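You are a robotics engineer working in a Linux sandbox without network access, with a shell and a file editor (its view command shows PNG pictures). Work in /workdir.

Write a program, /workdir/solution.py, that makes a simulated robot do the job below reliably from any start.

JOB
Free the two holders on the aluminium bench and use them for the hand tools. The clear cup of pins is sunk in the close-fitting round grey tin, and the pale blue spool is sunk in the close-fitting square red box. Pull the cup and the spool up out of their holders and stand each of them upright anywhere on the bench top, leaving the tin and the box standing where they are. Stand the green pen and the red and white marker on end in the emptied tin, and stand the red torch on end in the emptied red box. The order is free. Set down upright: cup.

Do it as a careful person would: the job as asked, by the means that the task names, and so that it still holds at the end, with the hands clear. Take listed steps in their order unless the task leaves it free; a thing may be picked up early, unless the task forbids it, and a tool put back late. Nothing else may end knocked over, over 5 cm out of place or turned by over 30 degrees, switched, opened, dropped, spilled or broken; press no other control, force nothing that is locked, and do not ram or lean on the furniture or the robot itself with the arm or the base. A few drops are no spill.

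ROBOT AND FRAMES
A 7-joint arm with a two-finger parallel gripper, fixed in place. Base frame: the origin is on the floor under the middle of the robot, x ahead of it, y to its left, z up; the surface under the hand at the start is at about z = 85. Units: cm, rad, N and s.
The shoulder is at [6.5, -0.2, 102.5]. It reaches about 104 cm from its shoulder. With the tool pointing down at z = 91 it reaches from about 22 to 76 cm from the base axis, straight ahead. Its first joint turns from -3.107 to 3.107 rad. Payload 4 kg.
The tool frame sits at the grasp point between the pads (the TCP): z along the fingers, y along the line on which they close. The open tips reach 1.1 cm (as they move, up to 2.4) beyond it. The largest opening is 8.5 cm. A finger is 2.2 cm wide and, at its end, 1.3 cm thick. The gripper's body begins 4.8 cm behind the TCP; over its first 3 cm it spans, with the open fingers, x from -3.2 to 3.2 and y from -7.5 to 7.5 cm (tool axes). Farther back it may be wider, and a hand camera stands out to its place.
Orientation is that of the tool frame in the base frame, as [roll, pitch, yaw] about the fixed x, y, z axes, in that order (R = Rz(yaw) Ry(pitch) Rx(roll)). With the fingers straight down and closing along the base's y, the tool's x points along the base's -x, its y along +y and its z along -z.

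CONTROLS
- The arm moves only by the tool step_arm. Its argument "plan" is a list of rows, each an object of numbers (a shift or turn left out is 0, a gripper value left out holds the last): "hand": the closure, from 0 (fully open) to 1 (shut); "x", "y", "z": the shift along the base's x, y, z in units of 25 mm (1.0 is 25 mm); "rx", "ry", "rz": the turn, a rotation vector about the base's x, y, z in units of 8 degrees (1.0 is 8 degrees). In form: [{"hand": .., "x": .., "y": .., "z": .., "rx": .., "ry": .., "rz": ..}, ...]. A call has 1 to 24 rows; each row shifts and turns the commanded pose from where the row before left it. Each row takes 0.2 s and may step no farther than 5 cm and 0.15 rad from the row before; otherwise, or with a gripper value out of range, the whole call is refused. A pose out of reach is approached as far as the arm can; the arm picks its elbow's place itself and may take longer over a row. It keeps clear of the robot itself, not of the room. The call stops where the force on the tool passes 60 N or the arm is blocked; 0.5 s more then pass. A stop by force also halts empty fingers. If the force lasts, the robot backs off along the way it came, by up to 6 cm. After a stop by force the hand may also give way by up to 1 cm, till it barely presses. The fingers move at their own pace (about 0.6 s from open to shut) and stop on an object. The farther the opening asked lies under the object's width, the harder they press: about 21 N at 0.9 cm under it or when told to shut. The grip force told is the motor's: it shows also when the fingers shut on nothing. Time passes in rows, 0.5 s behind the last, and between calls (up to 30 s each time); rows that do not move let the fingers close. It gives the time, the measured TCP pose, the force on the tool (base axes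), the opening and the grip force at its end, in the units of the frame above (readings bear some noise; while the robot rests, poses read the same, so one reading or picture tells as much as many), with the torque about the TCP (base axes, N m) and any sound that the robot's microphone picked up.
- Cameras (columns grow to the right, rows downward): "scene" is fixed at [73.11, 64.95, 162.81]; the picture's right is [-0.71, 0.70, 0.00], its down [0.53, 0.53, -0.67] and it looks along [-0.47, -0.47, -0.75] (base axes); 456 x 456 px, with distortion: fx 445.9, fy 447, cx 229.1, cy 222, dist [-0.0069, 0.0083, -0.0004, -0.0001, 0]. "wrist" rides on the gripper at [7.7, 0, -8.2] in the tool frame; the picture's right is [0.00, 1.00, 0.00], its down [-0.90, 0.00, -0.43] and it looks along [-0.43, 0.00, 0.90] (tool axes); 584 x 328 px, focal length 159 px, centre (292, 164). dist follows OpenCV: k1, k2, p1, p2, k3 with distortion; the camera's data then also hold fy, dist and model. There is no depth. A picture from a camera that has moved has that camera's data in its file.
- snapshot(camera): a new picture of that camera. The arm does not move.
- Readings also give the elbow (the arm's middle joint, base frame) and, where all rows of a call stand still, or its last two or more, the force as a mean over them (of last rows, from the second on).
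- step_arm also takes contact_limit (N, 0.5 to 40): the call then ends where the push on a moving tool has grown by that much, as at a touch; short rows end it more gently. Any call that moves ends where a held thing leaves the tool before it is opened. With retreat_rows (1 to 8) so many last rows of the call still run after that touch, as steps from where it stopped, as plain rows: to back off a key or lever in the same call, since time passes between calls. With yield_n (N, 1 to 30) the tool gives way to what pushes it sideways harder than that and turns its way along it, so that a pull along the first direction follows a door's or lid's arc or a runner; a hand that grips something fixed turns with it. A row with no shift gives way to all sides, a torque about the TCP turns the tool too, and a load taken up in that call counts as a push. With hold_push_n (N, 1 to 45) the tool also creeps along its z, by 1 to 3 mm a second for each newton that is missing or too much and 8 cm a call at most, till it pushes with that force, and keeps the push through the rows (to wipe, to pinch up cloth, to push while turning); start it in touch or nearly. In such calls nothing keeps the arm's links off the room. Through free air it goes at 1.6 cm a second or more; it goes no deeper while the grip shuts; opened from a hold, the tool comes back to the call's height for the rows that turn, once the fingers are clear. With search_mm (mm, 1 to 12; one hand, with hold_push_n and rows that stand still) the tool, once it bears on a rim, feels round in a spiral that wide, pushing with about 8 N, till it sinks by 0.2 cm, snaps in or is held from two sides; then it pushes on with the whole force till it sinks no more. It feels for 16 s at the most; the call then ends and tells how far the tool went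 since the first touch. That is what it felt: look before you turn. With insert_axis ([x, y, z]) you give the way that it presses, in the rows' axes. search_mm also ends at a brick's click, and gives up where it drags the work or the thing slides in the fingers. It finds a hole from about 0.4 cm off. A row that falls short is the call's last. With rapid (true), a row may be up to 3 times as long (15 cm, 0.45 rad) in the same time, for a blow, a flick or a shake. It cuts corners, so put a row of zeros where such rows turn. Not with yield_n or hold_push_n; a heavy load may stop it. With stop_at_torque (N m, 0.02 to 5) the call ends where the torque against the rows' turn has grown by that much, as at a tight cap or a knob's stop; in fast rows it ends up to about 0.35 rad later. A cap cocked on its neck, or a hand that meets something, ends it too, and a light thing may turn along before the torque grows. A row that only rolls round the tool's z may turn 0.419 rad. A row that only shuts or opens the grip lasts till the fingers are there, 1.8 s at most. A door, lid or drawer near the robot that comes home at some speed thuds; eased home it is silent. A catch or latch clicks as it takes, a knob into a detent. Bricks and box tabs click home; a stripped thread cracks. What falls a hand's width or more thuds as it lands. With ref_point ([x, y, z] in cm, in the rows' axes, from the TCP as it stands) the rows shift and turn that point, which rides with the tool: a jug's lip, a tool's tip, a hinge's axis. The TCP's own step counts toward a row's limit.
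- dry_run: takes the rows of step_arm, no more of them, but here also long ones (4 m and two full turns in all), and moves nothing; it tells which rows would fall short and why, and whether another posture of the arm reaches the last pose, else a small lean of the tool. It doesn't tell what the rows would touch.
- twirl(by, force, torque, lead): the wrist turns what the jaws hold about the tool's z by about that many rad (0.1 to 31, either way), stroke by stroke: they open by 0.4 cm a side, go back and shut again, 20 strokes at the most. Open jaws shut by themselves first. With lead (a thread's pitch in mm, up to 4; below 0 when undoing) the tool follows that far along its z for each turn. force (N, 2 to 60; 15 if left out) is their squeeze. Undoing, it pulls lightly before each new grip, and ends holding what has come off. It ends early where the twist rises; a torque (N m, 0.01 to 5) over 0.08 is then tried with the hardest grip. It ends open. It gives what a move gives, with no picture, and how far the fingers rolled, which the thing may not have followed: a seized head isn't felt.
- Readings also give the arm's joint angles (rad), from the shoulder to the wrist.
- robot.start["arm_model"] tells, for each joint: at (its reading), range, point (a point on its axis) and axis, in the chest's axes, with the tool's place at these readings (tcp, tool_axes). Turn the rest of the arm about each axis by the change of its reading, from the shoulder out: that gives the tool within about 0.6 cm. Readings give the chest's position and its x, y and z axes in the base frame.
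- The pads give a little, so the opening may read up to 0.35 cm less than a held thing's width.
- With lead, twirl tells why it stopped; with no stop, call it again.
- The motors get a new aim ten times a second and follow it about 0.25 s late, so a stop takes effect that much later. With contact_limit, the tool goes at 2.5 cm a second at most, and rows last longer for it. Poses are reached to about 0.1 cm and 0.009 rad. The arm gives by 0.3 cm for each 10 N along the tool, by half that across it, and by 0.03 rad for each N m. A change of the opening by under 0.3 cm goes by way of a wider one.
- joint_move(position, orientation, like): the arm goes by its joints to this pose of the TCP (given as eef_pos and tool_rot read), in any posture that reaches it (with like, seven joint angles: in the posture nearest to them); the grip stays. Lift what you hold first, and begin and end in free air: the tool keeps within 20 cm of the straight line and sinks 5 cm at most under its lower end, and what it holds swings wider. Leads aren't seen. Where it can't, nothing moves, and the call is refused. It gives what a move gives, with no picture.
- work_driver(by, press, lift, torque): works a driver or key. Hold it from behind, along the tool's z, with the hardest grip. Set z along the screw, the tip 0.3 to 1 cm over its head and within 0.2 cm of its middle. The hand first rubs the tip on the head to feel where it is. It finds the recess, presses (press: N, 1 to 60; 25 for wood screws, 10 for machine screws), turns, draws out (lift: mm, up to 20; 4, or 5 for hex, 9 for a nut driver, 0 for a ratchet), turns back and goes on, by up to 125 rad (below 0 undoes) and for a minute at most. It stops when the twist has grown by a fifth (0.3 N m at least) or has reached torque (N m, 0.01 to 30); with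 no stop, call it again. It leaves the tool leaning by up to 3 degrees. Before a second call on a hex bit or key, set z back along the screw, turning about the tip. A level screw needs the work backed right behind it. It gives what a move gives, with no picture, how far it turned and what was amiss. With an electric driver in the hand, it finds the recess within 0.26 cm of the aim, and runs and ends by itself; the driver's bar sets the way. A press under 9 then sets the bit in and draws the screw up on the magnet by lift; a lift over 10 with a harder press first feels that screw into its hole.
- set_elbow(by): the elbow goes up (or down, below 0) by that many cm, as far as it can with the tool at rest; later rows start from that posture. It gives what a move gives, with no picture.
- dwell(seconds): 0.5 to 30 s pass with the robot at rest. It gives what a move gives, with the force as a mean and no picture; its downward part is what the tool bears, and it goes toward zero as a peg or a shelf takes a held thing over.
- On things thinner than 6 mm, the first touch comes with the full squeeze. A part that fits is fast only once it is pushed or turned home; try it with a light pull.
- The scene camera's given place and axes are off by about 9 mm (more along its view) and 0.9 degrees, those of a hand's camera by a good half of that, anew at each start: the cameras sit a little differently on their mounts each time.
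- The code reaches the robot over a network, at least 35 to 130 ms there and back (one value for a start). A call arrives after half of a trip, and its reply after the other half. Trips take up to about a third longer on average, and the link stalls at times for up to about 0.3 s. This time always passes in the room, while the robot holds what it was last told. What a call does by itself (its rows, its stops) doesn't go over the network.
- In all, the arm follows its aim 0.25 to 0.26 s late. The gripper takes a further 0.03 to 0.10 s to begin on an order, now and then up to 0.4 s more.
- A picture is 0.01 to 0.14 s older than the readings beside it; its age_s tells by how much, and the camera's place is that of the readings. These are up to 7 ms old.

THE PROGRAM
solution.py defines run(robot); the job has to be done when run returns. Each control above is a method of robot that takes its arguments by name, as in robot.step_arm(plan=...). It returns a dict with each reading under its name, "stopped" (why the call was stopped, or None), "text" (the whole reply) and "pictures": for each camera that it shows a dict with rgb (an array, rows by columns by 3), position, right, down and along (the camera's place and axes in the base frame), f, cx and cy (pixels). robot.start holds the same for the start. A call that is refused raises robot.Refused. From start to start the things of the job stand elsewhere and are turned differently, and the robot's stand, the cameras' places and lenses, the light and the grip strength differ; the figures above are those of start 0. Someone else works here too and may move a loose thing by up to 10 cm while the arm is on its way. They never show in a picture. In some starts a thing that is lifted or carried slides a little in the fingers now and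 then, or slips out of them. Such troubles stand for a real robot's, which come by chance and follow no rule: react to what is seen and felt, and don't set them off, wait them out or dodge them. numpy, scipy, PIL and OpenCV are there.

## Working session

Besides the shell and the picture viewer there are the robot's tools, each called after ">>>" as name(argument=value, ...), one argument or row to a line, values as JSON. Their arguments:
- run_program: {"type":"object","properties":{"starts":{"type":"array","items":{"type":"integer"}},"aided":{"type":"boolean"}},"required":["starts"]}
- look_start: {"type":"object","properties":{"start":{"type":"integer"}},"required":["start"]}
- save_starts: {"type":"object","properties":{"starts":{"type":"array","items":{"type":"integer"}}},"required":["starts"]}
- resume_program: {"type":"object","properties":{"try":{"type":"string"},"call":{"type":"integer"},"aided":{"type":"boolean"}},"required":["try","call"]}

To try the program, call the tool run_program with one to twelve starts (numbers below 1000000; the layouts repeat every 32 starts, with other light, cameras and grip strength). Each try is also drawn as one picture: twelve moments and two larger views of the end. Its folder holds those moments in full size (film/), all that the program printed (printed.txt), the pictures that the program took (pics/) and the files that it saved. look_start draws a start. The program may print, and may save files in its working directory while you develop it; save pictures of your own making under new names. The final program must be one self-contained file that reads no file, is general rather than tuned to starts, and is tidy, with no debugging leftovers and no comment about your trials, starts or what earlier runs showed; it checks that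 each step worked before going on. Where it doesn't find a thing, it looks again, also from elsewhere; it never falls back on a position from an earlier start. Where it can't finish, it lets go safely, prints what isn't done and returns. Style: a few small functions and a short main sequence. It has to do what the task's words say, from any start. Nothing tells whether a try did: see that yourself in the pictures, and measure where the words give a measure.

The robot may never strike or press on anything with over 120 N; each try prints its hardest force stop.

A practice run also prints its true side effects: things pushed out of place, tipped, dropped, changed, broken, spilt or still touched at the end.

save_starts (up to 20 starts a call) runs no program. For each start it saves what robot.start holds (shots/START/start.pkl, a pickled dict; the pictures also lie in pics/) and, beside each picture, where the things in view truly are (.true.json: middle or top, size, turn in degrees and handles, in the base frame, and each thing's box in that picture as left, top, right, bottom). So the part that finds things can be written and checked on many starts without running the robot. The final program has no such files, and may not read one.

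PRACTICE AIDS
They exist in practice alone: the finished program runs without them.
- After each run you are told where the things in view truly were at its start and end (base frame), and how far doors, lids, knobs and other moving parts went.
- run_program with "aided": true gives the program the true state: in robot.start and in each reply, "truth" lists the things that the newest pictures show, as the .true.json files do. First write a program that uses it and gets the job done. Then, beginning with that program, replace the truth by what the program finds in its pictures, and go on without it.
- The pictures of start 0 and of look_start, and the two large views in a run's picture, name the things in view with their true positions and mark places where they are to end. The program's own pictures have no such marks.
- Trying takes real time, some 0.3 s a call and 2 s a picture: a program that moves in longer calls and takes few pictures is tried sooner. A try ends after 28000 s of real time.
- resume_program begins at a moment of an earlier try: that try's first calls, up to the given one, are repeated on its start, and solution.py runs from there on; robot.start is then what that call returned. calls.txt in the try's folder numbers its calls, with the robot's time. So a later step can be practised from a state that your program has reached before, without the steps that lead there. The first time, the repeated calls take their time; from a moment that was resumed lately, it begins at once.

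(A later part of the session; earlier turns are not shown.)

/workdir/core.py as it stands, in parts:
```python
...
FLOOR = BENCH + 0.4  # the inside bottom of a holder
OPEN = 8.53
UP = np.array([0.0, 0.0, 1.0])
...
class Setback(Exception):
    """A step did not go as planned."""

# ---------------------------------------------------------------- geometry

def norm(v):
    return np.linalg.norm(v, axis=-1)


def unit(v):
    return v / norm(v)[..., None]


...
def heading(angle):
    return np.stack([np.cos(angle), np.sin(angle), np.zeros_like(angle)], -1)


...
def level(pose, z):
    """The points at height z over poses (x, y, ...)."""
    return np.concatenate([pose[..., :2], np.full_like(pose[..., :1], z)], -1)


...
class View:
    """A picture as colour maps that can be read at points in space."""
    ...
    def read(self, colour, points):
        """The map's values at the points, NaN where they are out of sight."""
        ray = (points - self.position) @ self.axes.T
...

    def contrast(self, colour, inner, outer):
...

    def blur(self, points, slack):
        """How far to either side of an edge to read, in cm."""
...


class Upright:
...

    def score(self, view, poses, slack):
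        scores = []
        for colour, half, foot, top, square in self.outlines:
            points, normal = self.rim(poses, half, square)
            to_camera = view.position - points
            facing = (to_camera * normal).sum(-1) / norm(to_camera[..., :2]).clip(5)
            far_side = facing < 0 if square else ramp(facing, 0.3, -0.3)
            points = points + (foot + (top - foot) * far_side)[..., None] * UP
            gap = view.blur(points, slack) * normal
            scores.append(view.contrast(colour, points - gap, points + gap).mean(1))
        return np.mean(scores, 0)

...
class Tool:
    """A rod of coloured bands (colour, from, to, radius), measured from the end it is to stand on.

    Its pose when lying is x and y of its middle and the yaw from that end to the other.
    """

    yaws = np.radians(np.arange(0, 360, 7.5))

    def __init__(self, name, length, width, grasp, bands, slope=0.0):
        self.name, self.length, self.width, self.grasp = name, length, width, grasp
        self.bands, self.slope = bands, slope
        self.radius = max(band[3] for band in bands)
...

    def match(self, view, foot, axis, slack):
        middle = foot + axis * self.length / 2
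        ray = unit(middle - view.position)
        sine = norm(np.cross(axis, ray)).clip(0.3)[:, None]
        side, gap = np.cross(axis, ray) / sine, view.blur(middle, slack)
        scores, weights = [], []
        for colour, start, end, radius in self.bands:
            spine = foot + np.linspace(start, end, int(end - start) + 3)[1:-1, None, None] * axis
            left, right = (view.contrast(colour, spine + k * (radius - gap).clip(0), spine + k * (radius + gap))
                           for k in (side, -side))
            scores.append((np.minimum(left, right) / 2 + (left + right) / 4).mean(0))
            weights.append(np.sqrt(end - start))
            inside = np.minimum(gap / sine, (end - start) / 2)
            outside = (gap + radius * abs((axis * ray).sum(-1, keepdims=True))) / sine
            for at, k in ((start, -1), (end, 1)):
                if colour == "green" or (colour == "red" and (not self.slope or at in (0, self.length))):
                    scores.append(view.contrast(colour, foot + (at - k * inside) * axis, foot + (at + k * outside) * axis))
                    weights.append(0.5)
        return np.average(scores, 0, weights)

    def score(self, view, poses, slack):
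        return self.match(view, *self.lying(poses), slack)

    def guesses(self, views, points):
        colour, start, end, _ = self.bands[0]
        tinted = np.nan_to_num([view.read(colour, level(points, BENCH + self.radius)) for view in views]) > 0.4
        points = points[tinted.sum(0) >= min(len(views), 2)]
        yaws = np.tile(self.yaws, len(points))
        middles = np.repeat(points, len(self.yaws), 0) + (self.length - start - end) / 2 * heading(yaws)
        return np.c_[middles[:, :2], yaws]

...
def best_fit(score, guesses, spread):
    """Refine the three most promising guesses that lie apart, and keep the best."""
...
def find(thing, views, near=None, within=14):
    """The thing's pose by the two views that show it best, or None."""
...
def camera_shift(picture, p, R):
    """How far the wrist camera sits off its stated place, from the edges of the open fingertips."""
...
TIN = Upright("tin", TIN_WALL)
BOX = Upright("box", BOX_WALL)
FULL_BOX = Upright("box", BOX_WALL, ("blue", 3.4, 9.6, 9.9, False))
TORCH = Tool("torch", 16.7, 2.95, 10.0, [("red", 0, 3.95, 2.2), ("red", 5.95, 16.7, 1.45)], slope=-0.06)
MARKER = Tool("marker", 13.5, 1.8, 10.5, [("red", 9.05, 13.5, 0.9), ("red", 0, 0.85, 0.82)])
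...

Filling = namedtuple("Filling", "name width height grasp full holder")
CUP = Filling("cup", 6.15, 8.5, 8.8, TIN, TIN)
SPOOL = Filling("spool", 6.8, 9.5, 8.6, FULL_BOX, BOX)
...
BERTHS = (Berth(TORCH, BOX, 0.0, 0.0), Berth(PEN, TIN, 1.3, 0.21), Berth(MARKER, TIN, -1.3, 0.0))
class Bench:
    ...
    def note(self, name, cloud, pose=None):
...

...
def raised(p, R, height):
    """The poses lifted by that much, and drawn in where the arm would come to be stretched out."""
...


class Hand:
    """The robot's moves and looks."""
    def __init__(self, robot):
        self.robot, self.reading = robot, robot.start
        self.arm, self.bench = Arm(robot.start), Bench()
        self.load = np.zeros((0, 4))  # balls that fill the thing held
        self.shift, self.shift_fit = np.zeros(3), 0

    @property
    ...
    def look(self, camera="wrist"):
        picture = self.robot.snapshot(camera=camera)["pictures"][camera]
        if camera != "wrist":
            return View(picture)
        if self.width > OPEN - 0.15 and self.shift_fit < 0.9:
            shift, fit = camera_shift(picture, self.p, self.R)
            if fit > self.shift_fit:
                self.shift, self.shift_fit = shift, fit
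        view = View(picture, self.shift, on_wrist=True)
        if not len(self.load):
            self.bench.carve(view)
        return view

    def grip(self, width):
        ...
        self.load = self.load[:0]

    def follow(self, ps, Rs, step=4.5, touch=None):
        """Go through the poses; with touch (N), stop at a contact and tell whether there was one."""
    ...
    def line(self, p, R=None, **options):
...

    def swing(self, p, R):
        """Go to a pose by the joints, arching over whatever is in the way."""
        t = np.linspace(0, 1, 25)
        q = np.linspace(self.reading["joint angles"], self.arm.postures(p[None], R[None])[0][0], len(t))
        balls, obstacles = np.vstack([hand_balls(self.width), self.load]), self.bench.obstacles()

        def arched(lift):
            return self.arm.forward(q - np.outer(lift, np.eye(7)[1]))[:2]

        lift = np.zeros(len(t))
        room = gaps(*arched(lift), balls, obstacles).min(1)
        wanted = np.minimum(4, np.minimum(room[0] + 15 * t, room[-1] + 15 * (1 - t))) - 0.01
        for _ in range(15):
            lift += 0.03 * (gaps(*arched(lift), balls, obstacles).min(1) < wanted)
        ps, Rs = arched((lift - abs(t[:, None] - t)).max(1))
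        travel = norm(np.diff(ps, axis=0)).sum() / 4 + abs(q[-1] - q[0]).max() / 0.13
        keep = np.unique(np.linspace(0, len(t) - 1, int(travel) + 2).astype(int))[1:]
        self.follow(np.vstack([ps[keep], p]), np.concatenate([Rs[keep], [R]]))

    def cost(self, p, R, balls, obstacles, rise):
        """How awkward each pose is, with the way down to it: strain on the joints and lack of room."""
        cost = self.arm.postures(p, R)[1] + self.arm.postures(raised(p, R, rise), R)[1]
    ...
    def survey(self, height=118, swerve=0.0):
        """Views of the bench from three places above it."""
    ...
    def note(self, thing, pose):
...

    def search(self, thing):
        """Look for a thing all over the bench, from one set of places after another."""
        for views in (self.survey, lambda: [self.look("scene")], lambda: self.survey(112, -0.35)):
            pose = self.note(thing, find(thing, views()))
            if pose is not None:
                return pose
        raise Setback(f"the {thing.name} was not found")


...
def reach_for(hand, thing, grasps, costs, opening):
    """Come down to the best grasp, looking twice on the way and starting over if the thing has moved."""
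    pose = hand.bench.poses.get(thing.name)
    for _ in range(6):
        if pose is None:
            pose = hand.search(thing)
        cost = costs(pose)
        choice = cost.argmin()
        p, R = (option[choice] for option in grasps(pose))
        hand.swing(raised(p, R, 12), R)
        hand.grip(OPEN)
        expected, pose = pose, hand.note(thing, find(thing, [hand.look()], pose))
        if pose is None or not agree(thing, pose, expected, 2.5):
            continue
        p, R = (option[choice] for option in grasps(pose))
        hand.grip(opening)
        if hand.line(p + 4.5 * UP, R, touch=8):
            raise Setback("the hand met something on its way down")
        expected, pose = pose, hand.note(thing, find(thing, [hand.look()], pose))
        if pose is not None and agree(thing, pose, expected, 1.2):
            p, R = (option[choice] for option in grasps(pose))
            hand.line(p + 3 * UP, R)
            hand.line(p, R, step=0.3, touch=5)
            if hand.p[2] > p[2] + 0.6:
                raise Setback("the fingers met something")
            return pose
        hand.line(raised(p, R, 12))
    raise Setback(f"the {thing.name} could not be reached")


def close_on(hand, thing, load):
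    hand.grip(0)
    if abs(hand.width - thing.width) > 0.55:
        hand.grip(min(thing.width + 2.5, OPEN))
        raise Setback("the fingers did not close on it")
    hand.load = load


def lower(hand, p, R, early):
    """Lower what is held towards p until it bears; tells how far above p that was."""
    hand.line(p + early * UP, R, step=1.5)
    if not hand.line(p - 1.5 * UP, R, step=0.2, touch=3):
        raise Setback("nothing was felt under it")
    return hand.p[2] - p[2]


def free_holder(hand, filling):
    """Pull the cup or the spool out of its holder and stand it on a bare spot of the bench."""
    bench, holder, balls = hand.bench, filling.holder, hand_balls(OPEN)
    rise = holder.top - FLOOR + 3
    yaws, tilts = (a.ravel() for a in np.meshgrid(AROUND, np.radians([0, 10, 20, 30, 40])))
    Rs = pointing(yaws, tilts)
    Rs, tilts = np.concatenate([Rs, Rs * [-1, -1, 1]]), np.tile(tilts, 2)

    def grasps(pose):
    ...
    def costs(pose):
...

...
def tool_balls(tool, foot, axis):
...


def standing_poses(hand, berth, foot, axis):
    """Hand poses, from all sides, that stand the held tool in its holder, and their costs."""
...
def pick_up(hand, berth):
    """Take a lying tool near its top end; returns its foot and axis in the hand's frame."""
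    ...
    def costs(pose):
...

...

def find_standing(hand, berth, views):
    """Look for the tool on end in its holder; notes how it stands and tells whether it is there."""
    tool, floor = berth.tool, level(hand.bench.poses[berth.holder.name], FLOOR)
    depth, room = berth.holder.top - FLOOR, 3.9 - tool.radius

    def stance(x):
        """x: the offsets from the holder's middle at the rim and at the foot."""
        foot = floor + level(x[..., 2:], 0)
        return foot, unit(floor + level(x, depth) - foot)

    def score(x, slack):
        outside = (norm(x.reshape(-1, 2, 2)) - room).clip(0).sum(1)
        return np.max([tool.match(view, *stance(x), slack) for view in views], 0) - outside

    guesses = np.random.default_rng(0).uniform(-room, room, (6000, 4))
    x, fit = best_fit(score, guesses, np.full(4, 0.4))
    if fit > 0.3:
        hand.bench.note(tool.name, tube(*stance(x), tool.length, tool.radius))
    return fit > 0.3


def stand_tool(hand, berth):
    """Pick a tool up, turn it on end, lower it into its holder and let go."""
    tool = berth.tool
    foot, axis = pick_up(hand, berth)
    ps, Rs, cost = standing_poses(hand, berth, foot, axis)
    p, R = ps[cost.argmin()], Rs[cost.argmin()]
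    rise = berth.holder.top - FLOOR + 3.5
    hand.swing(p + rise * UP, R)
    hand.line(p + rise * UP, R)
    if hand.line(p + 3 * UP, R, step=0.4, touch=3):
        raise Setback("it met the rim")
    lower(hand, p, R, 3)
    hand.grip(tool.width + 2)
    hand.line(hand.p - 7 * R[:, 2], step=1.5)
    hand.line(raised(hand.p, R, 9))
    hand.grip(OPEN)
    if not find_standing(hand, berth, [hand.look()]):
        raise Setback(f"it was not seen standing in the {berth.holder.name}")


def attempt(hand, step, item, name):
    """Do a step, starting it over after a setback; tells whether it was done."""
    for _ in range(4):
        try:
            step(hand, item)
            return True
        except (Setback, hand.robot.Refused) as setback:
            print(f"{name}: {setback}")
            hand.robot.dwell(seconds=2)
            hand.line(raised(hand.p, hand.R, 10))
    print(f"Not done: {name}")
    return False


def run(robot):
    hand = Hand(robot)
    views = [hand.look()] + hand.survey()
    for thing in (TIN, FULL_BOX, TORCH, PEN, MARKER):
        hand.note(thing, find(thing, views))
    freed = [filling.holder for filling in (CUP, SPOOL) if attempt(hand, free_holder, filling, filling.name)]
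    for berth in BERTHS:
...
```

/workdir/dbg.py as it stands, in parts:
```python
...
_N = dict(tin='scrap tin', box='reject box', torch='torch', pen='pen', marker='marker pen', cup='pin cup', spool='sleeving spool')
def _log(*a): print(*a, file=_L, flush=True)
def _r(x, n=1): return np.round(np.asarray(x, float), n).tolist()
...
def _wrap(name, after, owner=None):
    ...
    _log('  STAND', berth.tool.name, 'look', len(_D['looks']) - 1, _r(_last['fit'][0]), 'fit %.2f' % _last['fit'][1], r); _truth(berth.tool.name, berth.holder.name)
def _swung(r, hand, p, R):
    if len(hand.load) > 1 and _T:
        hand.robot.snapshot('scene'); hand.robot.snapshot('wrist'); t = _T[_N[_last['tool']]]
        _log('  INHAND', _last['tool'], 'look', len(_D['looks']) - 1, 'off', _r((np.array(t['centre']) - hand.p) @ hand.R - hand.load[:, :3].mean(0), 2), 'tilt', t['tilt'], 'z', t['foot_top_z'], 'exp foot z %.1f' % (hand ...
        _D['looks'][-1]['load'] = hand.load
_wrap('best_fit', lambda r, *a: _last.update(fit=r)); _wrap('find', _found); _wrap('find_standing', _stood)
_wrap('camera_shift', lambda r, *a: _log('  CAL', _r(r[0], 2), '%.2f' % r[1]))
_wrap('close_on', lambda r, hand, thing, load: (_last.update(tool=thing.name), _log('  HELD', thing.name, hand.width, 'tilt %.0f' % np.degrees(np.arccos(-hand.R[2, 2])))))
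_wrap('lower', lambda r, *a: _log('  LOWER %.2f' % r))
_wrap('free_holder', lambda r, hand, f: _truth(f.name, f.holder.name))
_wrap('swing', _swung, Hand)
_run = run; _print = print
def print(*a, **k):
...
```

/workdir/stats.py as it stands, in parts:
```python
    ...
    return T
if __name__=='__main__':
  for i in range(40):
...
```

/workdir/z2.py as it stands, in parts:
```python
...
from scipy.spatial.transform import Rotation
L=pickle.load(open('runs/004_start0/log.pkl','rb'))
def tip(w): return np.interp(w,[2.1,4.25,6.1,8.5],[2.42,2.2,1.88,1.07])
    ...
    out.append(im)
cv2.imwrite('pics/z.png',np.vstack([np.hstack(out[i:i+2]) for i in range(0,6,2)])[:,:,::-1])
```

```bash
cd /workdir && grep -v "^     step\|^     dwel" runs/009_start0/log.txt | cut -c1-150; echo; grep -n -A14 "HELD torch" runs/009_start0/log.txt | cut -c1-170
```

```text
  CAL [0.19, -0.42, -0.52] 0.90
     grip 0.00 t1 [17.4, 33.3, 117.0] w 8.53 F [0.0, -0.0, 0.0] q [1.2, 0.1, 0.0, 1.4, 0.0, 1.7, 1.9] 
  CAL [-0.32, -0.65, -2.19] 0.55
  CAL [0.22, -0.27, -0.57] 0.85
  CAL [0.3, -0.23, -0.52] 0.88
  FIND tin look 3 n 4 [33.6, 37.1, -0.1] fit 1.00 err [-0.04, 0.03] 0 
  FIND box look 3 n 4 [49.1, 31.7, 0.8] fit 0.63 err [0.01, 0.18] 1 
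  FIND torch look 3 n 4 [55.8, 7.9, 0.2] fit 0.82 err [0.16, 0.22] 1 
  FIND pen look 3 n 4 [1.9, 40.2, 1.2] fit 0.87 err [-0.09, 0.02] -1 
  FIND marker look 3 n 4 [15.9, 47.5, 0.3] fit 0.82 err [-0.06, 0.04] 1 
     grip 0.00 t36 [33.5, 37.3, 106.2] w 8.53 F [1.0, 0.0, -1.0] q [0.3, 0.6, -1.1, 1.3, 0.5, 1.5, -0.0] 
  CAL [0.15, -0.3, -0.51] 0.86
  FIND tin look 4 n 1 [33.6, 37.1, -0.1] fit 0.92 err [0.02, 0.0] 0 
     grip 0.00 t38 [33.5, 37.3, 106.2] w 8.53 F [-0.0, -0.0, -0.0] q [0.3, 0.6, -1.1, 1.3, 0.5, 1.5, -0.0] 
  CAL [0.12, -0.26, -0.42] 0.92
  FIND tin look 5 n 1 [33.5, 37.2, -0.0] fit 0.79 err [-0.09, 0.12] 0 
     grip 1.00 t48 [33.5, 37.3, 94.2] w 6.16 F [0.0, -0.0, -0.0] q [0.4, 0.7, -1.0, 1.6, 0.6, 1.2, -0.1] 
  HELD cup 6.16 tilt 0
  LOWER 0.05
     grip 0.00 t60 [38.7, 56.6, 93.8] w 8.51 F [-0.0, 1.0, 0.0] q [0.8, 1.1, -0.9, 0.7, 0.7, 1.6, 0.1] 
  FIND tin look 6 n 1 [33.5, 37.2, -0.0] fit 0.98 err [-0.14, 0.05] 0 
  TRUTH cup [38.7, 56.5, 89.3] yaw -38.0 tilt 0 z [85.0, 93.5]
  TRUTH tin [33.6, 37.1, 88.5] yaw -45.0 tilt 0 z [85.0, 92.0]
     grip 0.00 t68 [49.1, 31.7, 106.2] w 8.51 F [-0.0, 0.0, 0.0] q [0.2, 0.7, -1.0, 1.0, 0.6, 1.6, 0.3] 
  FIND box look 7 n 1 [49.0, 31.3, 0.8] fit 0.71 err [-0.1, -0.2] 1 
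     grip 0.00 t70 [49.1, 31.7, 106.2] w 8.51 F [1.0, 1.0, -1.0] q [0.2, 0.7, -1.0, 1.0, 0.6, 1.6, 0.3] 
  FIND box look 8 n 1 [49.0, 31.5, 0.8] fit 0.66 err [-0.09, -0.03] -1 
     grip 1.00 t80 [49.0, 31.5, 94.1] w 6.69 F [-0.0, -0.0, 2.0] q [0.2, 0.8, -0.9, 1.3, 0.6, 1.3, 0.2] 
  HELD spool 6.69 tilt 0
  LOWER 0.14
     grip 0.00 t92 [53.5, 47.9, 93.7] w 8.49 F [-1.0, 1.0, 0.0] q [0.6, 1.2, -1.2, 0.5, 1.0, 1.7, 0.4] 
  FIND box look 9 n 1 [48.9, 31.6, 0.8] fit 0.64 err [-0.16, 0.06] -0 
  TRUTH spool [53.4, 47.9, 89.7] yaw -36.0 tilt 0 z [85.0, 94.5]
  TRUTH box [49.1, 31.5, 87.9] yaw -45.0 tilt 0 z [85.0, 90.7]
     grip 0.00 t101 [57.6, 8.5, 99.6] w 8.49 F [1.0, 1.0, -0.0] q [-0.1, 1.0, -1.0, 0.8, 0.7, 2.0, -0.3] 
  FIND torch look 10 n 1 [54.7, 7.7, 0.2] fit 0.83 err [-0.87, -0.0] 1 
     grip 0.36 t103 [57.6, 8.5, 99.6] w 5.47 F [-1.0, 0.0, -0.0] q [-0.1, 1.0, -1.0, 0.8, 0.7, 2.0, -0.3] 
  FIND torch look 11 n 1 [53.9, 7.5, 0.2] fit 0.75 err [-1.71, -0.18] 1 
     grip 1.00 t112 [55.9, 7.8, 87.8] w 2.96 F [1.0, 0.0, 1.0] q [-0.2, 1.1, -1.0, 1.1, 0.7, 1.7, -0.4] 
  HELD torch 2.96 tilt 20
  INHAND torch look 13 off [1.43, 0.04, -0.77] tilt 93 z [95.7, 112.7] exp foot z 94.3
  PRINT torch: nothing was felt under it
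     grip 0.00 t135 [48.2, 32.2, 104.2] w 8.51 F [-0.0, 0.0, -1.0] q [1.1, 0.8, -0.2, 1.3, 1.2, 1.8, -2.3]  heard: thud
  FIND torch look 16 n 3 [17.9, 53.7, 2.1] fit 0.27 err [-30.59, 21.78] -25 NONE
  FIND torch look 17 n 1 [45.6, 26.9, 4.1] fit 0.33 err [-2.91, -4.99] 89 NONE
     grip 0.00 t154 [12.3, 33.5, 118.0] w 8.51 F [0.0, -1.0, 0.0] q [-0.3, 0.2, -1.9, 1.5, 0.2, 1.5, -0.2] 
  FIND torch look 20 n 3 [45.7, 34.9, 2.0] fit 0.22 err [-2.83, 3.05] -32 NONE
  PRINT torch: the torch was not found
     grip 0.00 t174 [44.1, -13.7, 121.9] w 8.51 F [-0.0, 0.0, 0.0] q [-1.1, 0.2, -1.0, 1.2, 0.2, 1.6, -0.2] 
  FIND torch look 23 n 3 [17.9, 53.8, 2.1] fit 0.27 err [-30.63, 21.86] -25 NONE
  FIND torch look 24 n 1 [45.6, 26.9, 4.1] fit 0.33 err [-2.92, -4.98] 89 NONE
     grip 0.00 t190 [12.4, 33.4, 118.0] w 8.51 F [0.0, -1.0, -0.0] q [-0.3, 0.2, -1.9, 1.5, 0.2, 1.5, -0.2] 
  FIND torch look 27 n 3 [45.2, 35.3, 2.0] fit 0.21 err [-3.31, 3.37] -31 NONE
  PRINT torch: the torch was not found
     grip 0.00 t210 [44.0, -13.7, 122.0] w 8.51 F [-1.0, 0.0, 0.0] q [-1.2, 0.2, -1.1, 1.2, 0.2, 1.6, -0.2] 
  FIND torch look 30 n 3 [24.1, 42.0, 5.2] fit 0.26 err [-24.37, 10.06] 152 NONE
  FIND torch look 31 n 1 [45.5, 27.0, 4.1] fit 0.32 err [-3.02, -4.93] 91 NONE
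     grip 0.00 t226 [12.3, 33.5, 117.9] w 8.51 F [-1.0, -0.0, 0.0] q [-0.2, 0.2, -1.9, 1.5, 0.3, 1.5, -0.3] 
  FIND torch look 34 n 3 [45.5, 35.0, 1.9] fit 0.22 err [-2.95, 3.12] -35 NONE
  PRINT torch: the torch was not found
  PRINT Not done: torch
     grip 0.00 t253 [3.7, 44.4, 99.8] w 8.51 F [0.0, 0.0, 1.0] q [1.1, 0.8, -1.1, 1.2, 0.4, 1.7, -0.8] 
  FIND pen look 35 n 1 [1.9, 40.2, 1.2] fit 0.80 err [-0.14, -0.02] -0 
     grip 0.58 t255 [3.7, 44.4, 99.8] w 3.57 F [-0.0, 0.0, 0.0] q [1.1, 0.8, -1.1, 1.2, 0.4, 1.7, -0.8] 
  FIND pen look 36 n 1 [1.8, 40.0, 1.2] fit 0.61 err [-0.22, -0.25] 0 
     grip 1.00 t263 [3.4, 44.2, 87.7] w 0.91 F [-0.0, 0.0, 0.0] q [1.0, 1.0, -1.0, 1.4, 0.5, 1.4, -0.9] 
  HELD pen 0.91 tilt 20
  INHAND pen look 38 off [0.34, 0.11, -0.05] tilt 78 z [95.7, 109.7] exp foot z 95.4
  LOWER -0.30
     grip 0.64 t282 [34.8, 36.4, 96.9] w 3.02 F [1.0, 0.0, 0.0] q [1.3, 0.7, -0.3, 1.6, 1.0, 1.6, -2.5] 
     grip 0.00 t287 [29.7, 39.3, 109.6] w 8.5 F [0.0, 0.0, 0.0] q [1.4, 0.6, -0.3, 1.4, 1.0, 1.9, -2.3] 
  STAND pen look 39 [2.5, -1.2, 1.5, -0.7] fit 0.85 True
  TRUTH pen [36.0, 35.5, 92.3] yaw -29.0 tilt 76 z [85.3, 99.3]
  TRUTH tin [33.6, 37.1, 88.5] yaw -45.0 tilt 0 z [85.0, 92.0]
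     grip 0.00 t300 [20.6, 48.9, 99.8] w 8.5 F [0.0, 0.0, 0.0] q [0.7, 1.2, -1.5, 0.9, 0.7, 1.9, 1.7] 
  FIND marker look 40 n 1 [16.0, 47.5, 0.3] fit 0.80 err [-0.01, 0.04] 0 
     grip 0.50 t302 [20.6, 48.9, 99.8] w 4.29 F [-0.0, -1.0, -0.0] q [0.7, 1.2, -1.5, 0.9, 0.7, 1.9, 1.7] 
  FIND marker look 41 n 1 [16.0, 47.6, 0.3] fit 0.65 err [0.01, 0.07] 0 
     grip 1.00 t310 [20.7, 49.0, 87.8] w 2.01 F [0.0, 0.0, -0.0] q [0.6, 1.3, -1.5, 1.1, 0.8, 1.6, 1.7] 
  HELD marker 2.01 tilt 30
  INHAND marker look 43 off [0.59, -0.08, -2.11] tilt 58 z [96.4, 108.9] exp foot z 95.4
  LOWER -1.54
     grip 0.55 t330 [30.7, 38.7, 95.5] w 3.8 F [0.0, 0.0, 1.0] q [1.3, 0.8, -0.4, 1.5, 1.0, 1.7, 0.6] 
     grip 0.00 t334 [25.4, 41.8, 108.1] w 8.51 F [1.0, -0.0, -0.0] q [1.5, 0.7, -0.2, 1.3, 0.9, 1.9, 0.9] 
  STAND marker look 44 [2.3, 1.0, -2.0, 1.6] fit 0.39 True
  TRUTH marker [25.3, 41.9, 85.9] yaw -28.0 tilt 0 z [85.0, 86.8]
  TRUTH tin [35.1, 36.3, 88.5] yaw -45.0 tilt 0 z [85.0, 92.0]
  CPU 28

70:  HELD torch 2.96 tilt 20
71-     step 6 t114 [55.8, 7.9, 92.7] w 2.96 F [0.0, 0.0, -2.0] q [-0.2, 1.0, -1.0, 1.0, 0.7, 1.8, -0.4] 
72-     step 24 t119 [48.2, 32.0, 106.7] w 2.96 F [0.0, -0.0, -1.0] q [1.1, 0.8, -0.2, 1.3, 1.2, 1.8, -2.3] 
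73-     step 1 t120 [48.2, 32.1, 104.6] w 2.96 F [-0.0, 1.0, -2.0] q [1.1, 0.8, -0.2, 1.3, 1.2, 1.8, -2.3] 
74-  INHAND torch look 13 off [1.43, 0.04, -0.77] tilt 93 z [95.7, 112.7] exp foot z 94.3
75-     step 1 t121 [48.3, 32.3, 104.4] w 2.96 F [-0.0, 1.0, -2.0] q [1.1, 0.9, -0.2, 1.3, 1.2, 1.8, -2.3] 
76-     step 15 t124 [48.2, 32.4, 98.7] w 2.96 F [0.0, 0.0, -3.0] q [1.1, 0.9, -0.2, 1.4, 1.2, 1.8, -2.4] 
77-     step 1 t125 [48.3, 32.2, 98.7] w 2.96 F [1.0, -1.0, -2.0] q [1.1, 0.9, -0.2, 1.3, 1.2, 1.8, -2.4] 
78-     step 23 t130 [48.3, 32.3, 94.1] w 2.96 F [0.0, -0.0, -3.0] q [1.1, 1.0, -0.2, 1.4, 1.2, 1.7, -2.5] 
79-  PRINT torch: nothing was felt under it
80-     dwel 0 t133 [48.3, 32.3, 94.1] w 2.96 F [0.0, 0.0, -2.0] q [1.1, 1.0, -0.2, 1.4, 1.2, 1.7, -2.5] 
81-     step 3 t134 [48.1, 32.3, 104.1] w 2.96 F [-1.0, -0.0, -2.0] q [1.1, 0.8, -0.2, 1.3, 1.2, 1.8, -2.3] 
82-     grip 0.00 t135 [48.2, 32.2, 104.2] w 8.51 F [-0.0, 0.0, -1.0] q [1.1, 0.8, -0.2, 1.3, 1.2, 1.8, -2.3]  heard: thud
83-     step 24 t141 [46.6, -0.0, 118.0] w 8.51 F [0.0, -0.0, -0.0] q [-0.4, 0.1, -0.4, 1.4, 0.1, 1.5, -0.0] 
84-     step 1 t142 [46.6, 0.0, 118.0] w 8.51 F [0.0, -1.0, 0.0] q [-0.4, 0.1, -0.4, 1.4, 0.1, 1.5, -0.0] 
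```

View /workdir/runs/009_start0/film.png

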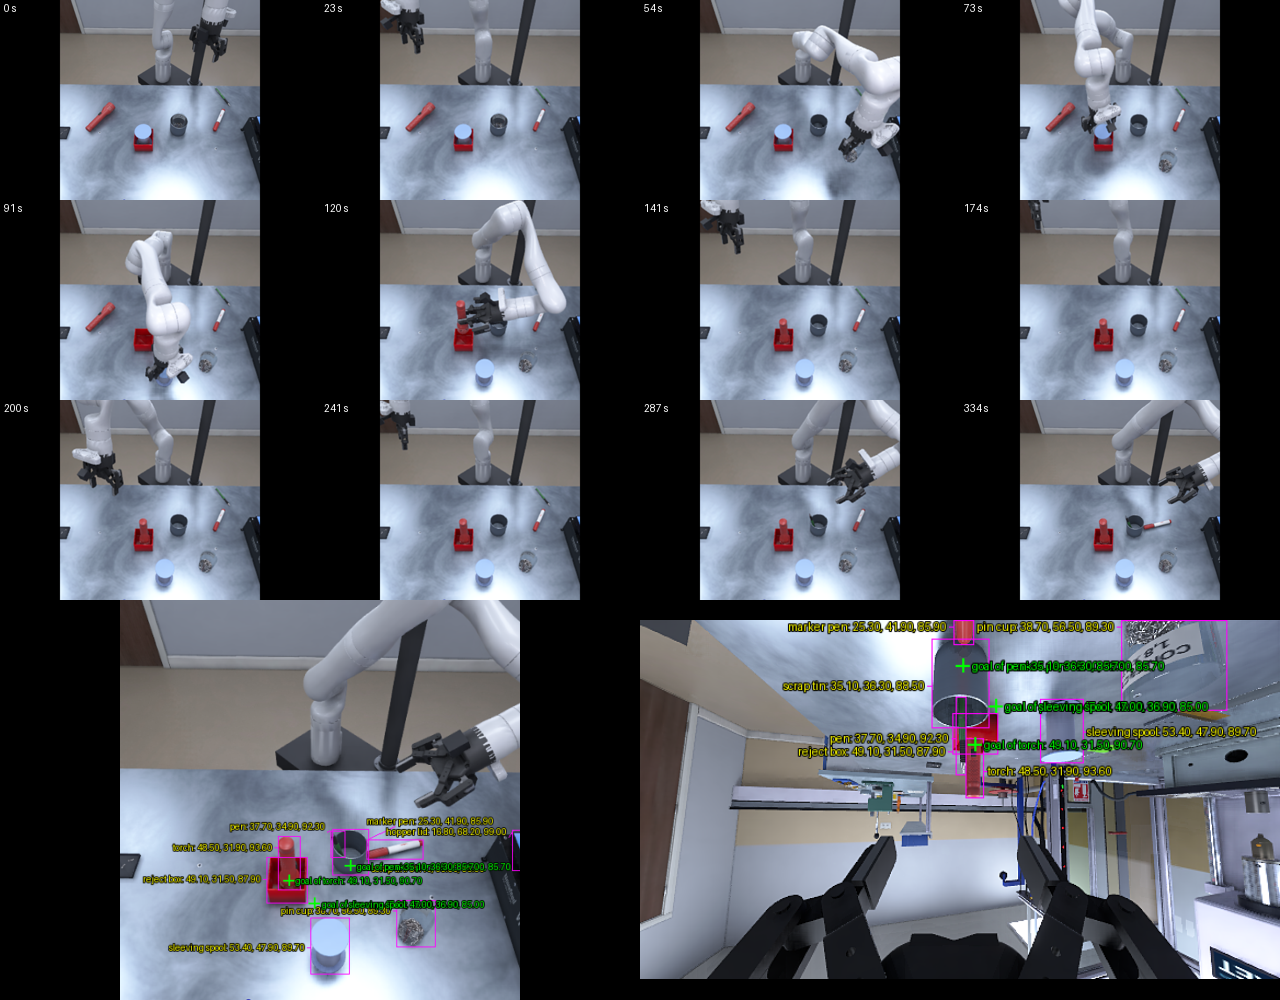

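```bash
cd /workdir && cat > looks.py <<'E'
import sys,pickle,cv2,numpy as np,glob
def load(run):
    d=glob.glob('runs/%03d_*'%int(run))[0] if str(run).isdigit() else run
    D=pickle.load(open(d+'/log.pkl','rb'))
    for l in D['looks']: l['pic']['rgb']=cv2.imdecode(l['pic']['rgb'],1)
    return D
def sheet(ims,cols,sc=1.0,out='pics/z.png'):
    H=max(i.shape[0] for i in ims); W=max(i.shape[1] for i in ims)
    ims=[cv2.copyMakeBorder(i,0,H-i.shape[0],0,W-i.shape[1],0) for i in ims]
    while len(ims)%cols: ims.append(np.zeros_like(ims[0]))
    im=np.vstack([np.hstack(ims[i:i+cols]) for i in range(0,len(ims),cols)])
    cv2.imwrite(out,cv2.resize(im,None,fx=sc,fy=sc,interpolation=cv2.INTER_AREA)[:,:,::-1])
if __name__=='__main__':
    ims=[]
    for a in sys.argv[3:]:
        run,ks=a.split(':'); D=load(run)
        for k in ks.split(','):
            im=D['looks'][int(k)]['pic']['rgb'].copy()
            if im.shape[0]>400: im=cv2.resize(im,(328,328),interpolation=cv2.INTER_AREA)
            cv2.putText(im,run+':'+k,(3,14),0,0.5,(255,255,0),2); ims.append(im)
    sheet(ims,int(sys.argv[1]),float(sys.argv[2]))
E
python looks.py 3 0.85 9:1,2,3,10,11,13,41,43,42; grep -A8 "HELD marker" runs/009_start0/log.txt | cut -c1-150
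```

```text
  HELD marker 2.01 tilt 30
     step 6 t312 [20.7, 49.0, 92.8] w 2.01 F [0.0, 0.0, 0.0] q [0.6, 1.3, -1.5, 1.1, 0.7, 1.7, 1.7] 
     step 24 t318 [30.6, 38.7, 107.0] w 2.01 F [-1.0, -0.0, 0.0] q [1.3, 0.7, -0.4, 1.4, 1.0, 1.9, 0.8] 
  INHAND marker look 43 off [0.59, -0.08, -2.11] tilt 58 z [96.4, 108.9] exp foot z 95.4
     step 1 t318 [30.8, 38.7, 107.2] w 2.01 F [-1.0, -0.0, 0.0] q [1.3, 0.6, -0.4, 1.4, 1.0, 1.9, 0.8] 
     step 18 t323 [30.8, 38.7, 100.0] w 2.01 F [-0.0, -1.0, -0.0] q [1.3, 0.7, -0.4, 1.5, 1.0, 1.8, 0.7] 
     step 1 t323 [30.7, 38.8, 100.0] w 2.01 F [-0.0, 0.0, 0.0] q [1.3, 0.7, -0.4, 1.5, 1.0, 1.8, 0.6] 
     step 23 t329 [30.7, 38.7, 95.5] w 2.01 F [-1.0, -0.0, 1.0] q [1.3, 0.8, -0.4, 1.5, 1.0, 1.7, 0.6] stopped in row 23: the force on the tool change
  LOWER -1.54
```

View /workdir/pics/z.png

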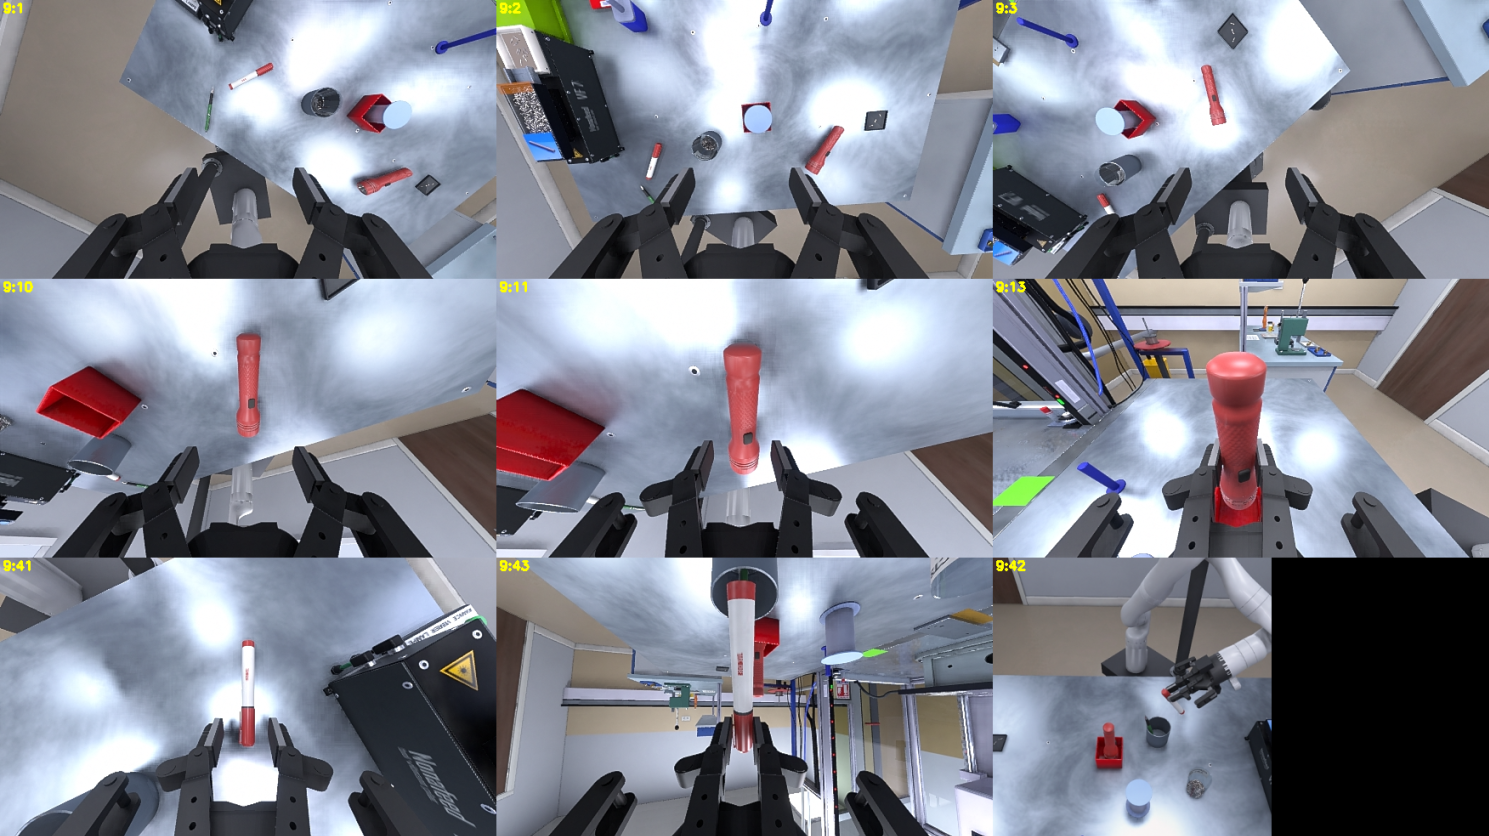

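```bash
cd /workdir && python - <<'E'
s=open('core.py').read()
def rep(a,b,cnt=1):
    global s
    assert s.count(a)>=1,a
    s=s.replace(a,b)
def between(a,b,new):
    global s
    i=s.index(a); j=s.index(b,i) if b else len(s); s=s[:i]+new+s[j:]
between('    def match(self','    def score(self, view, poses, slack):\n        return self.match','''    def match(self, view, foot, axis, slack):
        """How well the view shows the bands' sides and ends, for each foot and axis."""
        scores, weights = [], []
        for colour, start, end, radius, *ends in self.bands:
            spine = foot + np.linspace(start, end, int(end - start) + 3)[:, None, None] * axis
            ray, gap = unit(spine - view.position), view.blur(spine, slack)
            sine = norm(np.cross(axis, ray)).clip(0.2)[..., None]
            side = np.cross(axis, ray) / sine
            left, right = (view.contrast(colour, spine + k * (radius - gap).clip(0), spine + k * (radius + gap))
                           for k in (side, -side))
            scores.append((np.minimum(left, right) / 2 + (left + right) / 4)[1:-1].mean(0))
            weights.append(np.sqrt(end - start))
            for i in ends:
                outward = axis if i else -axis
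                near = np.cross(axis, side[i]) * radius
                if (end if i else start) in (0, self.length):
                    near = near * 0.85 * np.sign((outward * ray[i]).sum(-1, keepdims=True))
                step = outward * gap[i] / sine[i]
                scores.append(view.contrast(colour, spine[i] + near - step, spine[i] + near + step))
                weights.append(0.5)
        return np.average(scores, 0, weights)

''')
rep('''    """A rod of coloured bands (colour, from, to, radius), measured from the end it is to stand on.

    Its pose''','''    """A rod of coloured bands (colour, from, to, radius, sharp ends), measured from the end it is to stand on.

    Its pose''')
rep("colour, start, end, _ = self.bands[0]","colour, start, end = self.bands[0][:3]")
between('TORCH = Tool','Filling = ','''FROM, TO = 0, -1
TORCH = Tool("torch", 16.7, 2.95, 10.0, [("red", 0, 3.95, 2.2, FROM), ("red", 5.95, 16.7, 1.45, TO)], slope=-0.06)
MARKER = Tool("marker", 13.5, 1.8, 10.5, [("red", 9.05, 13.5, 0.9, FROM, TO), ("red", 0, 0.85, 0.82, FROM, TO)])
PEN = Tool("pen", 14.2, 1.05, 10.8, [("green", 1.0, 9.1, 0.5, FROM, TO), ("dark", 9.1, 12.4, 0.5)])

''')
rep('''        self.shift, self.shift_fit = np.zeros(3), 0
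''','''        self.taken_at = None  # the pose at which it was grasped
        self.shifts = []  # measurements of the wrist camera's shift, each with its fit
''')
between('        if self.width > OPEN - 0.15','        if not len(self.load):\n            self.bench.carve','''        if self.width > OPEN - 0.15 and len(self.shifts) < 8:
            self.shifts.append(camera_shift(picture, self.p, self.R))
        best = sorted(self.shifts, key=lambda shift: shift[1])[len(self.shifts) // 2:]
        view = View(picture, np.median([shift for shift, _ in best], 0), on_wrist=True)
''')
rep('''        self.follow(np.vstack([ps[keep], p]), np.concatenate([Rs[keep], [R]]))
''','''        self.follow(np.vstack([ps[keep], p]), np.concatenate([Rs[keep], [R]]))
        if abs(self.reading["joint angles"][2]) > 0.3:
            self.reading = self.robot.set_elbow(by=20)
''')
between('    def search(self','\n\n# ------','').__class__
rep('''    pose = hand.bench.poses.get(thing.name)
    for _ in range(6):
        if pose is None:
            pose = hand.search(thing)
        cost = costs(pose)
        choice = cost.argmin()
''','''    pose = hand.bench.poses.get(thing.name)
    for _ in range(5):
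        if pose is None:
            raise Setback(f"the {thing.name} was not found")
        choice = costs(pose).argmin()
''')
rep("    hand.load = load\n","    hand.load, hand.taken_at = load, (hand.p, hand.R)\n")
between('def lower(','def free_holder','''def lower(hand, p, R, early):
    """Lower what is held to p, or a little past it, and make sure that it bears no more than `early` above."""
    if hand.line(p + early * UP, R, step=0.4, touch=3):
        raise Setback("it met something on its way down")
    if not hand.line(p - 1.5 * UP, R, step=0.2, touch=3):
        raise Setback("nothing was felt under it")


''')
rep("    hand.line(p + rise * UP, R)\n    if hand.line(p + 3 * UP, R, step=0.4, touch=3):\n        raise Setback(\"it met the rim\")\n","")
between('def find_standing','    tool, floor =','''def seen_in_hand(hand, tool, foot, axis):
    """The held tool's foot and axis in the hand's frame, after any sliding and pivoting."""
    view, p, R = hand.look(), hand.p, hand.R
    grasp = -foot[0] / axis[0]
    pinch, pitch = foot + grasp * axis, np.arctan2(axis[2], axis[0])

    def held(x):
        """x: the slide along the axis, the pivot's arc at 10 cm, and the slide towards the fingertips."""
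        angle = pitch + x[..., 1] / 10
        turned = heading(angle)[..., [0, 2, 1]]
        return pinch + x[..., 2:] * UP - (grasp + x[..., :1]) * turned, turned

    def score(x, slack):
        foot, axis = held(x)
        return tool.match(view, p + foot @ R.T, axis @ R.T, slack) - (x * x) @ [0.003, 0.003, 0.1]

    guesses = np.random.default_rng(0).uniform(-1, 1, (3000, 3)) * [6, 8, 0.7]
    x, fit = best_fit(score, guesses, np.array([0.4, 0.5, 0.2]))
    return held(x) if fit > 0.3 else (foot, axis)


def find_standing(hand, berth, views):
    """Look for the tool on end in its holder; notes how it stands and tells whether it is there."""
''')
rep("return np.max([tool.match(view, *stance(x), slack) for view in views], 0) - outside","return np.sort([tool.match(view, *stance(x), slack) for view in views], 0)[-2:].mean(0) - outside")
rep("fit > 0.3:\n        hand.bench.note(tool.name","fit > 0.42:\n        hand.bench.note(tool.name")
rep("    return fit > 0.3\n","    return fit > 0.42\n")
between('def stand_tool',None,'''def stand_tool(hand, berth):
    """Pick a tool up, turn it on end, lower it into its holder and let go."""
    tool, rise = berth.tool, berth.holder.top - FLOOR + 3.5
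    foot, axis = pick_up(hand, berth)
    for _ in range(3):
        foot, axis = seen_in_hand(hand, tool, foot, axis)
        hand.load = tool_balls(tool, foot, axis)
        ps, Rs, cost = standing_poses(hand, berth, foot, axis)
        far = norm(ps + rise * UP - hand.p) + 10 * norm(Rs[:, :, 2] - hand.R[:, 2])
        best = np.argmin(cost + far.clip(0, 4))
        if cost[best] > 100:
            raise Setback("it cannot be stood up as it is held")
        if far[best] < 3:
            break
        hand.swing(ps[best] + rise * UP, Rs[best])
    p, R = ps[best], Rs[best]
    hand.line(p + rise * UP, R)
    lower(hand, p, R, 3)
    hand.grip(tool.width + 2)
    hand.line(hand.p - 7 * R[:, 2], step=1.5)
    hand.line(raised(hand.p, R, 9))
    hand.grip(OPEN)
    if not find_standing(hand, berth, [hand.look()]):
        raise Setback(f"it was not seen standing in the {berth.holder.name}")


def back_off(hand):
    """After a setback: put back what is still held, and rise clear."""
    hand.reading = hand.robot.dwell(seconds=2)
    if len(hand.load):
        p, R = hand.taken_at
        hand.line(level(hand.p, max(hand.p[2], p[2] + 10)))
        hand.swing(raised(p, R, 10), R)
        hand.line(p + 5 * UP, R, step=0.4, touch=3) or hand.line(p - 0.5 * UP, R, step=0.3, touch=3)
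        hand.grip(min(hand.width + 2.5, OPEN))
    hand.line(raised(hand.p, hand.R, 10))


def take_stock(hand, freed, attempt):
    """Survey the bench and note where things are; returns the steps still to do."""
    views = hand.survey(*((118, 0.0), (112, -0.3), (118, 0.25))[attempt % 3])
    steps = []
    for filling in (CUP, SPOOL):
        thing = filling.holder if filling in freed else filling.full
        hand.note(thing, find(thing, views))
        if filling not in freed:
            steps.append((free_holder, filling))
    for berth in BERTHS:
        hand.bench.poses.pop(berth.tool.name, None)
        hand.bench.clouds.pop(berth.tool.name, None)
        if hand.note(berth.tool, find(berth.tool, views)) is not None or not find_standing(hand, berth, views):
            steps.append((stand_tool, berth))
    return steps


def run(robot):
    hand, freed = Hand(robot), []
    for attempt in range(6):
        steps = take_stock(hand, freed, attempt)
        if not steps:
            print("Done.")
            return
        try:
            for step, item in steps:
                step(hand, item)
                freed.append(item)
        except (Setback, robot.Refused) as setback:
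            print(f"{item[0] if step is free_holder else item[0].name}: {setback}")
            back_off(hand)
    print("Not done")
''')
open('core.py','w').write(s)
d=open('dbg.py').read()
d=d.replace("_wrap('lower', lambda r, *a: _log('  LOWER %.2f' % r))","_wrap('lower', lambda r, hand, p, *a: _log('  LOWER %.2f' % (hand.p[2] - p[2])))")
i=d.index('def _swung'); j=d.index("_wrap('best_fit'")
d=d[:i]+'''def _inhand(r, hand, tool, foot, axis):
    t = _T.get(_N[tool.name]); _D['looks'][-1]['held'] = (tool.name, foot, axis); x, fit = _last['fit']; e = ''
    if t:
        c = (np.array(t['centre']) - hand.p) @ hand.R
        e = 'true off before %s after %s' % tuple(_r(c - f - a * tool.length / 2, 1) for f, a in ((foot, axis), r)) + ' tilt %s est %.0f' % (t['tilt'], np.degrees(np.arcsin((hand.R @ r[1])[2])))
    _log('  INHAND', tool.name, 'look', len(_D['looks']) - 1, _r(x), 'fit %.2f' % fit, e)
'''+d[j:]
d=d.replace("_wrap('swing', _swung, Hand)","_wrap('seen_in_hand', _inhand)").replace("'tilt %.0f' % np.degrees(np.arccos(-hand.R[2, 2]))","'tilt %.0f' % np.degrees(np.arccos(-hand.R[2, 2])), 'cam', 'up' if hand.R[2, 0] > 0.05 else 'dn' if hand.R[2, 0] < -0.05 else '-'")
d=d.replace("_wrap('camera_shift', lambda r, *a: _log('  CAL', _r(r[0], 2), '%.2f' % r[1]))","_wrap('camera_shift', lambda r, *a: (_D.setdefault('cal', []).append(r), _log('     CAL', _r(r[0], 2), '%.2f' % r[1])))")
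open('dbg.py','w').write(d)
E
cat > off.py <<'E'
# offline replay helpers
from core import *
import core, looks
N=dict(tin='scrap tin', box='reject box', torch='torch', pen='pen', marker='marker pen')
TH={('tin',1):TIN,('box',1):BOX,('box',2):FULL_BOX,('torch',0):TORCH,('pen',0):PEN,('marker',0):MARKER}
def pose_of(l): return np.array(l['reading']['eef_pos']),Rotation.from_euler('xyz',l['reading']['tool_rot']).as_matrix()
def shift(D):
    c=D.get('cal') or [camera_shift(l['pic'],*pose_of(l)) for l in D['looks'][:6]]
    return np.median([s for s,f in sorted(c,key=lambda s:s[1])[len(c)//2:]],0)
def views(D):
    sh=shift(D); return [View(l['pic'],sh,True) if l['camera']=='wrist' else View(l['pic']) for l in D['looks']]
def err(th,x,t):
    m=90 if th.name=='box' else 360
    return np.r_[x[:2]-t['centre'][:2],0 if th is TIN else (np.degrees(x[2])-t['yaw']-180*(th is TORCH)+m/2)%m-m/2]
E
cat > t6.py <<'E'
from off import *
D=looks.load(9); V=views(D)
for name,k,i,n,near in D['finds']:
    th=TH[name,k]
    if not k and not 14<i<35:
        x=find(th,V[i-n+1:i+1],near); print(name,i,err(th,x,D['looks'][i]['truth'][N[name]]).round(2),th.score(V[i],x[None],0).round(2))
E
python t6.py; cat core.py dbg.py > solution.py
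```

```text
torch 3 [-0.02  0.03  0.5 ] [0.56]
pen 3 [-0.02 -0.05 -0.52] [-0.04]
marker 3 [-0.04 -0.01  0.2 ] [0.53]
torch 10 [-0.2   0.06  0.55] [0.81]
torch 11 [-0.25  0.06  0.57] [0.76]
pen 35 [ 0.02  0.17 -0.16] [0.83]
pen 36 [0.03 0.2  0.35] [0.6]
marker 40 [0.05 0.13 0.16] [0.85]
marker 41 [-0.03  0.14 -0.11] [0.81]
```

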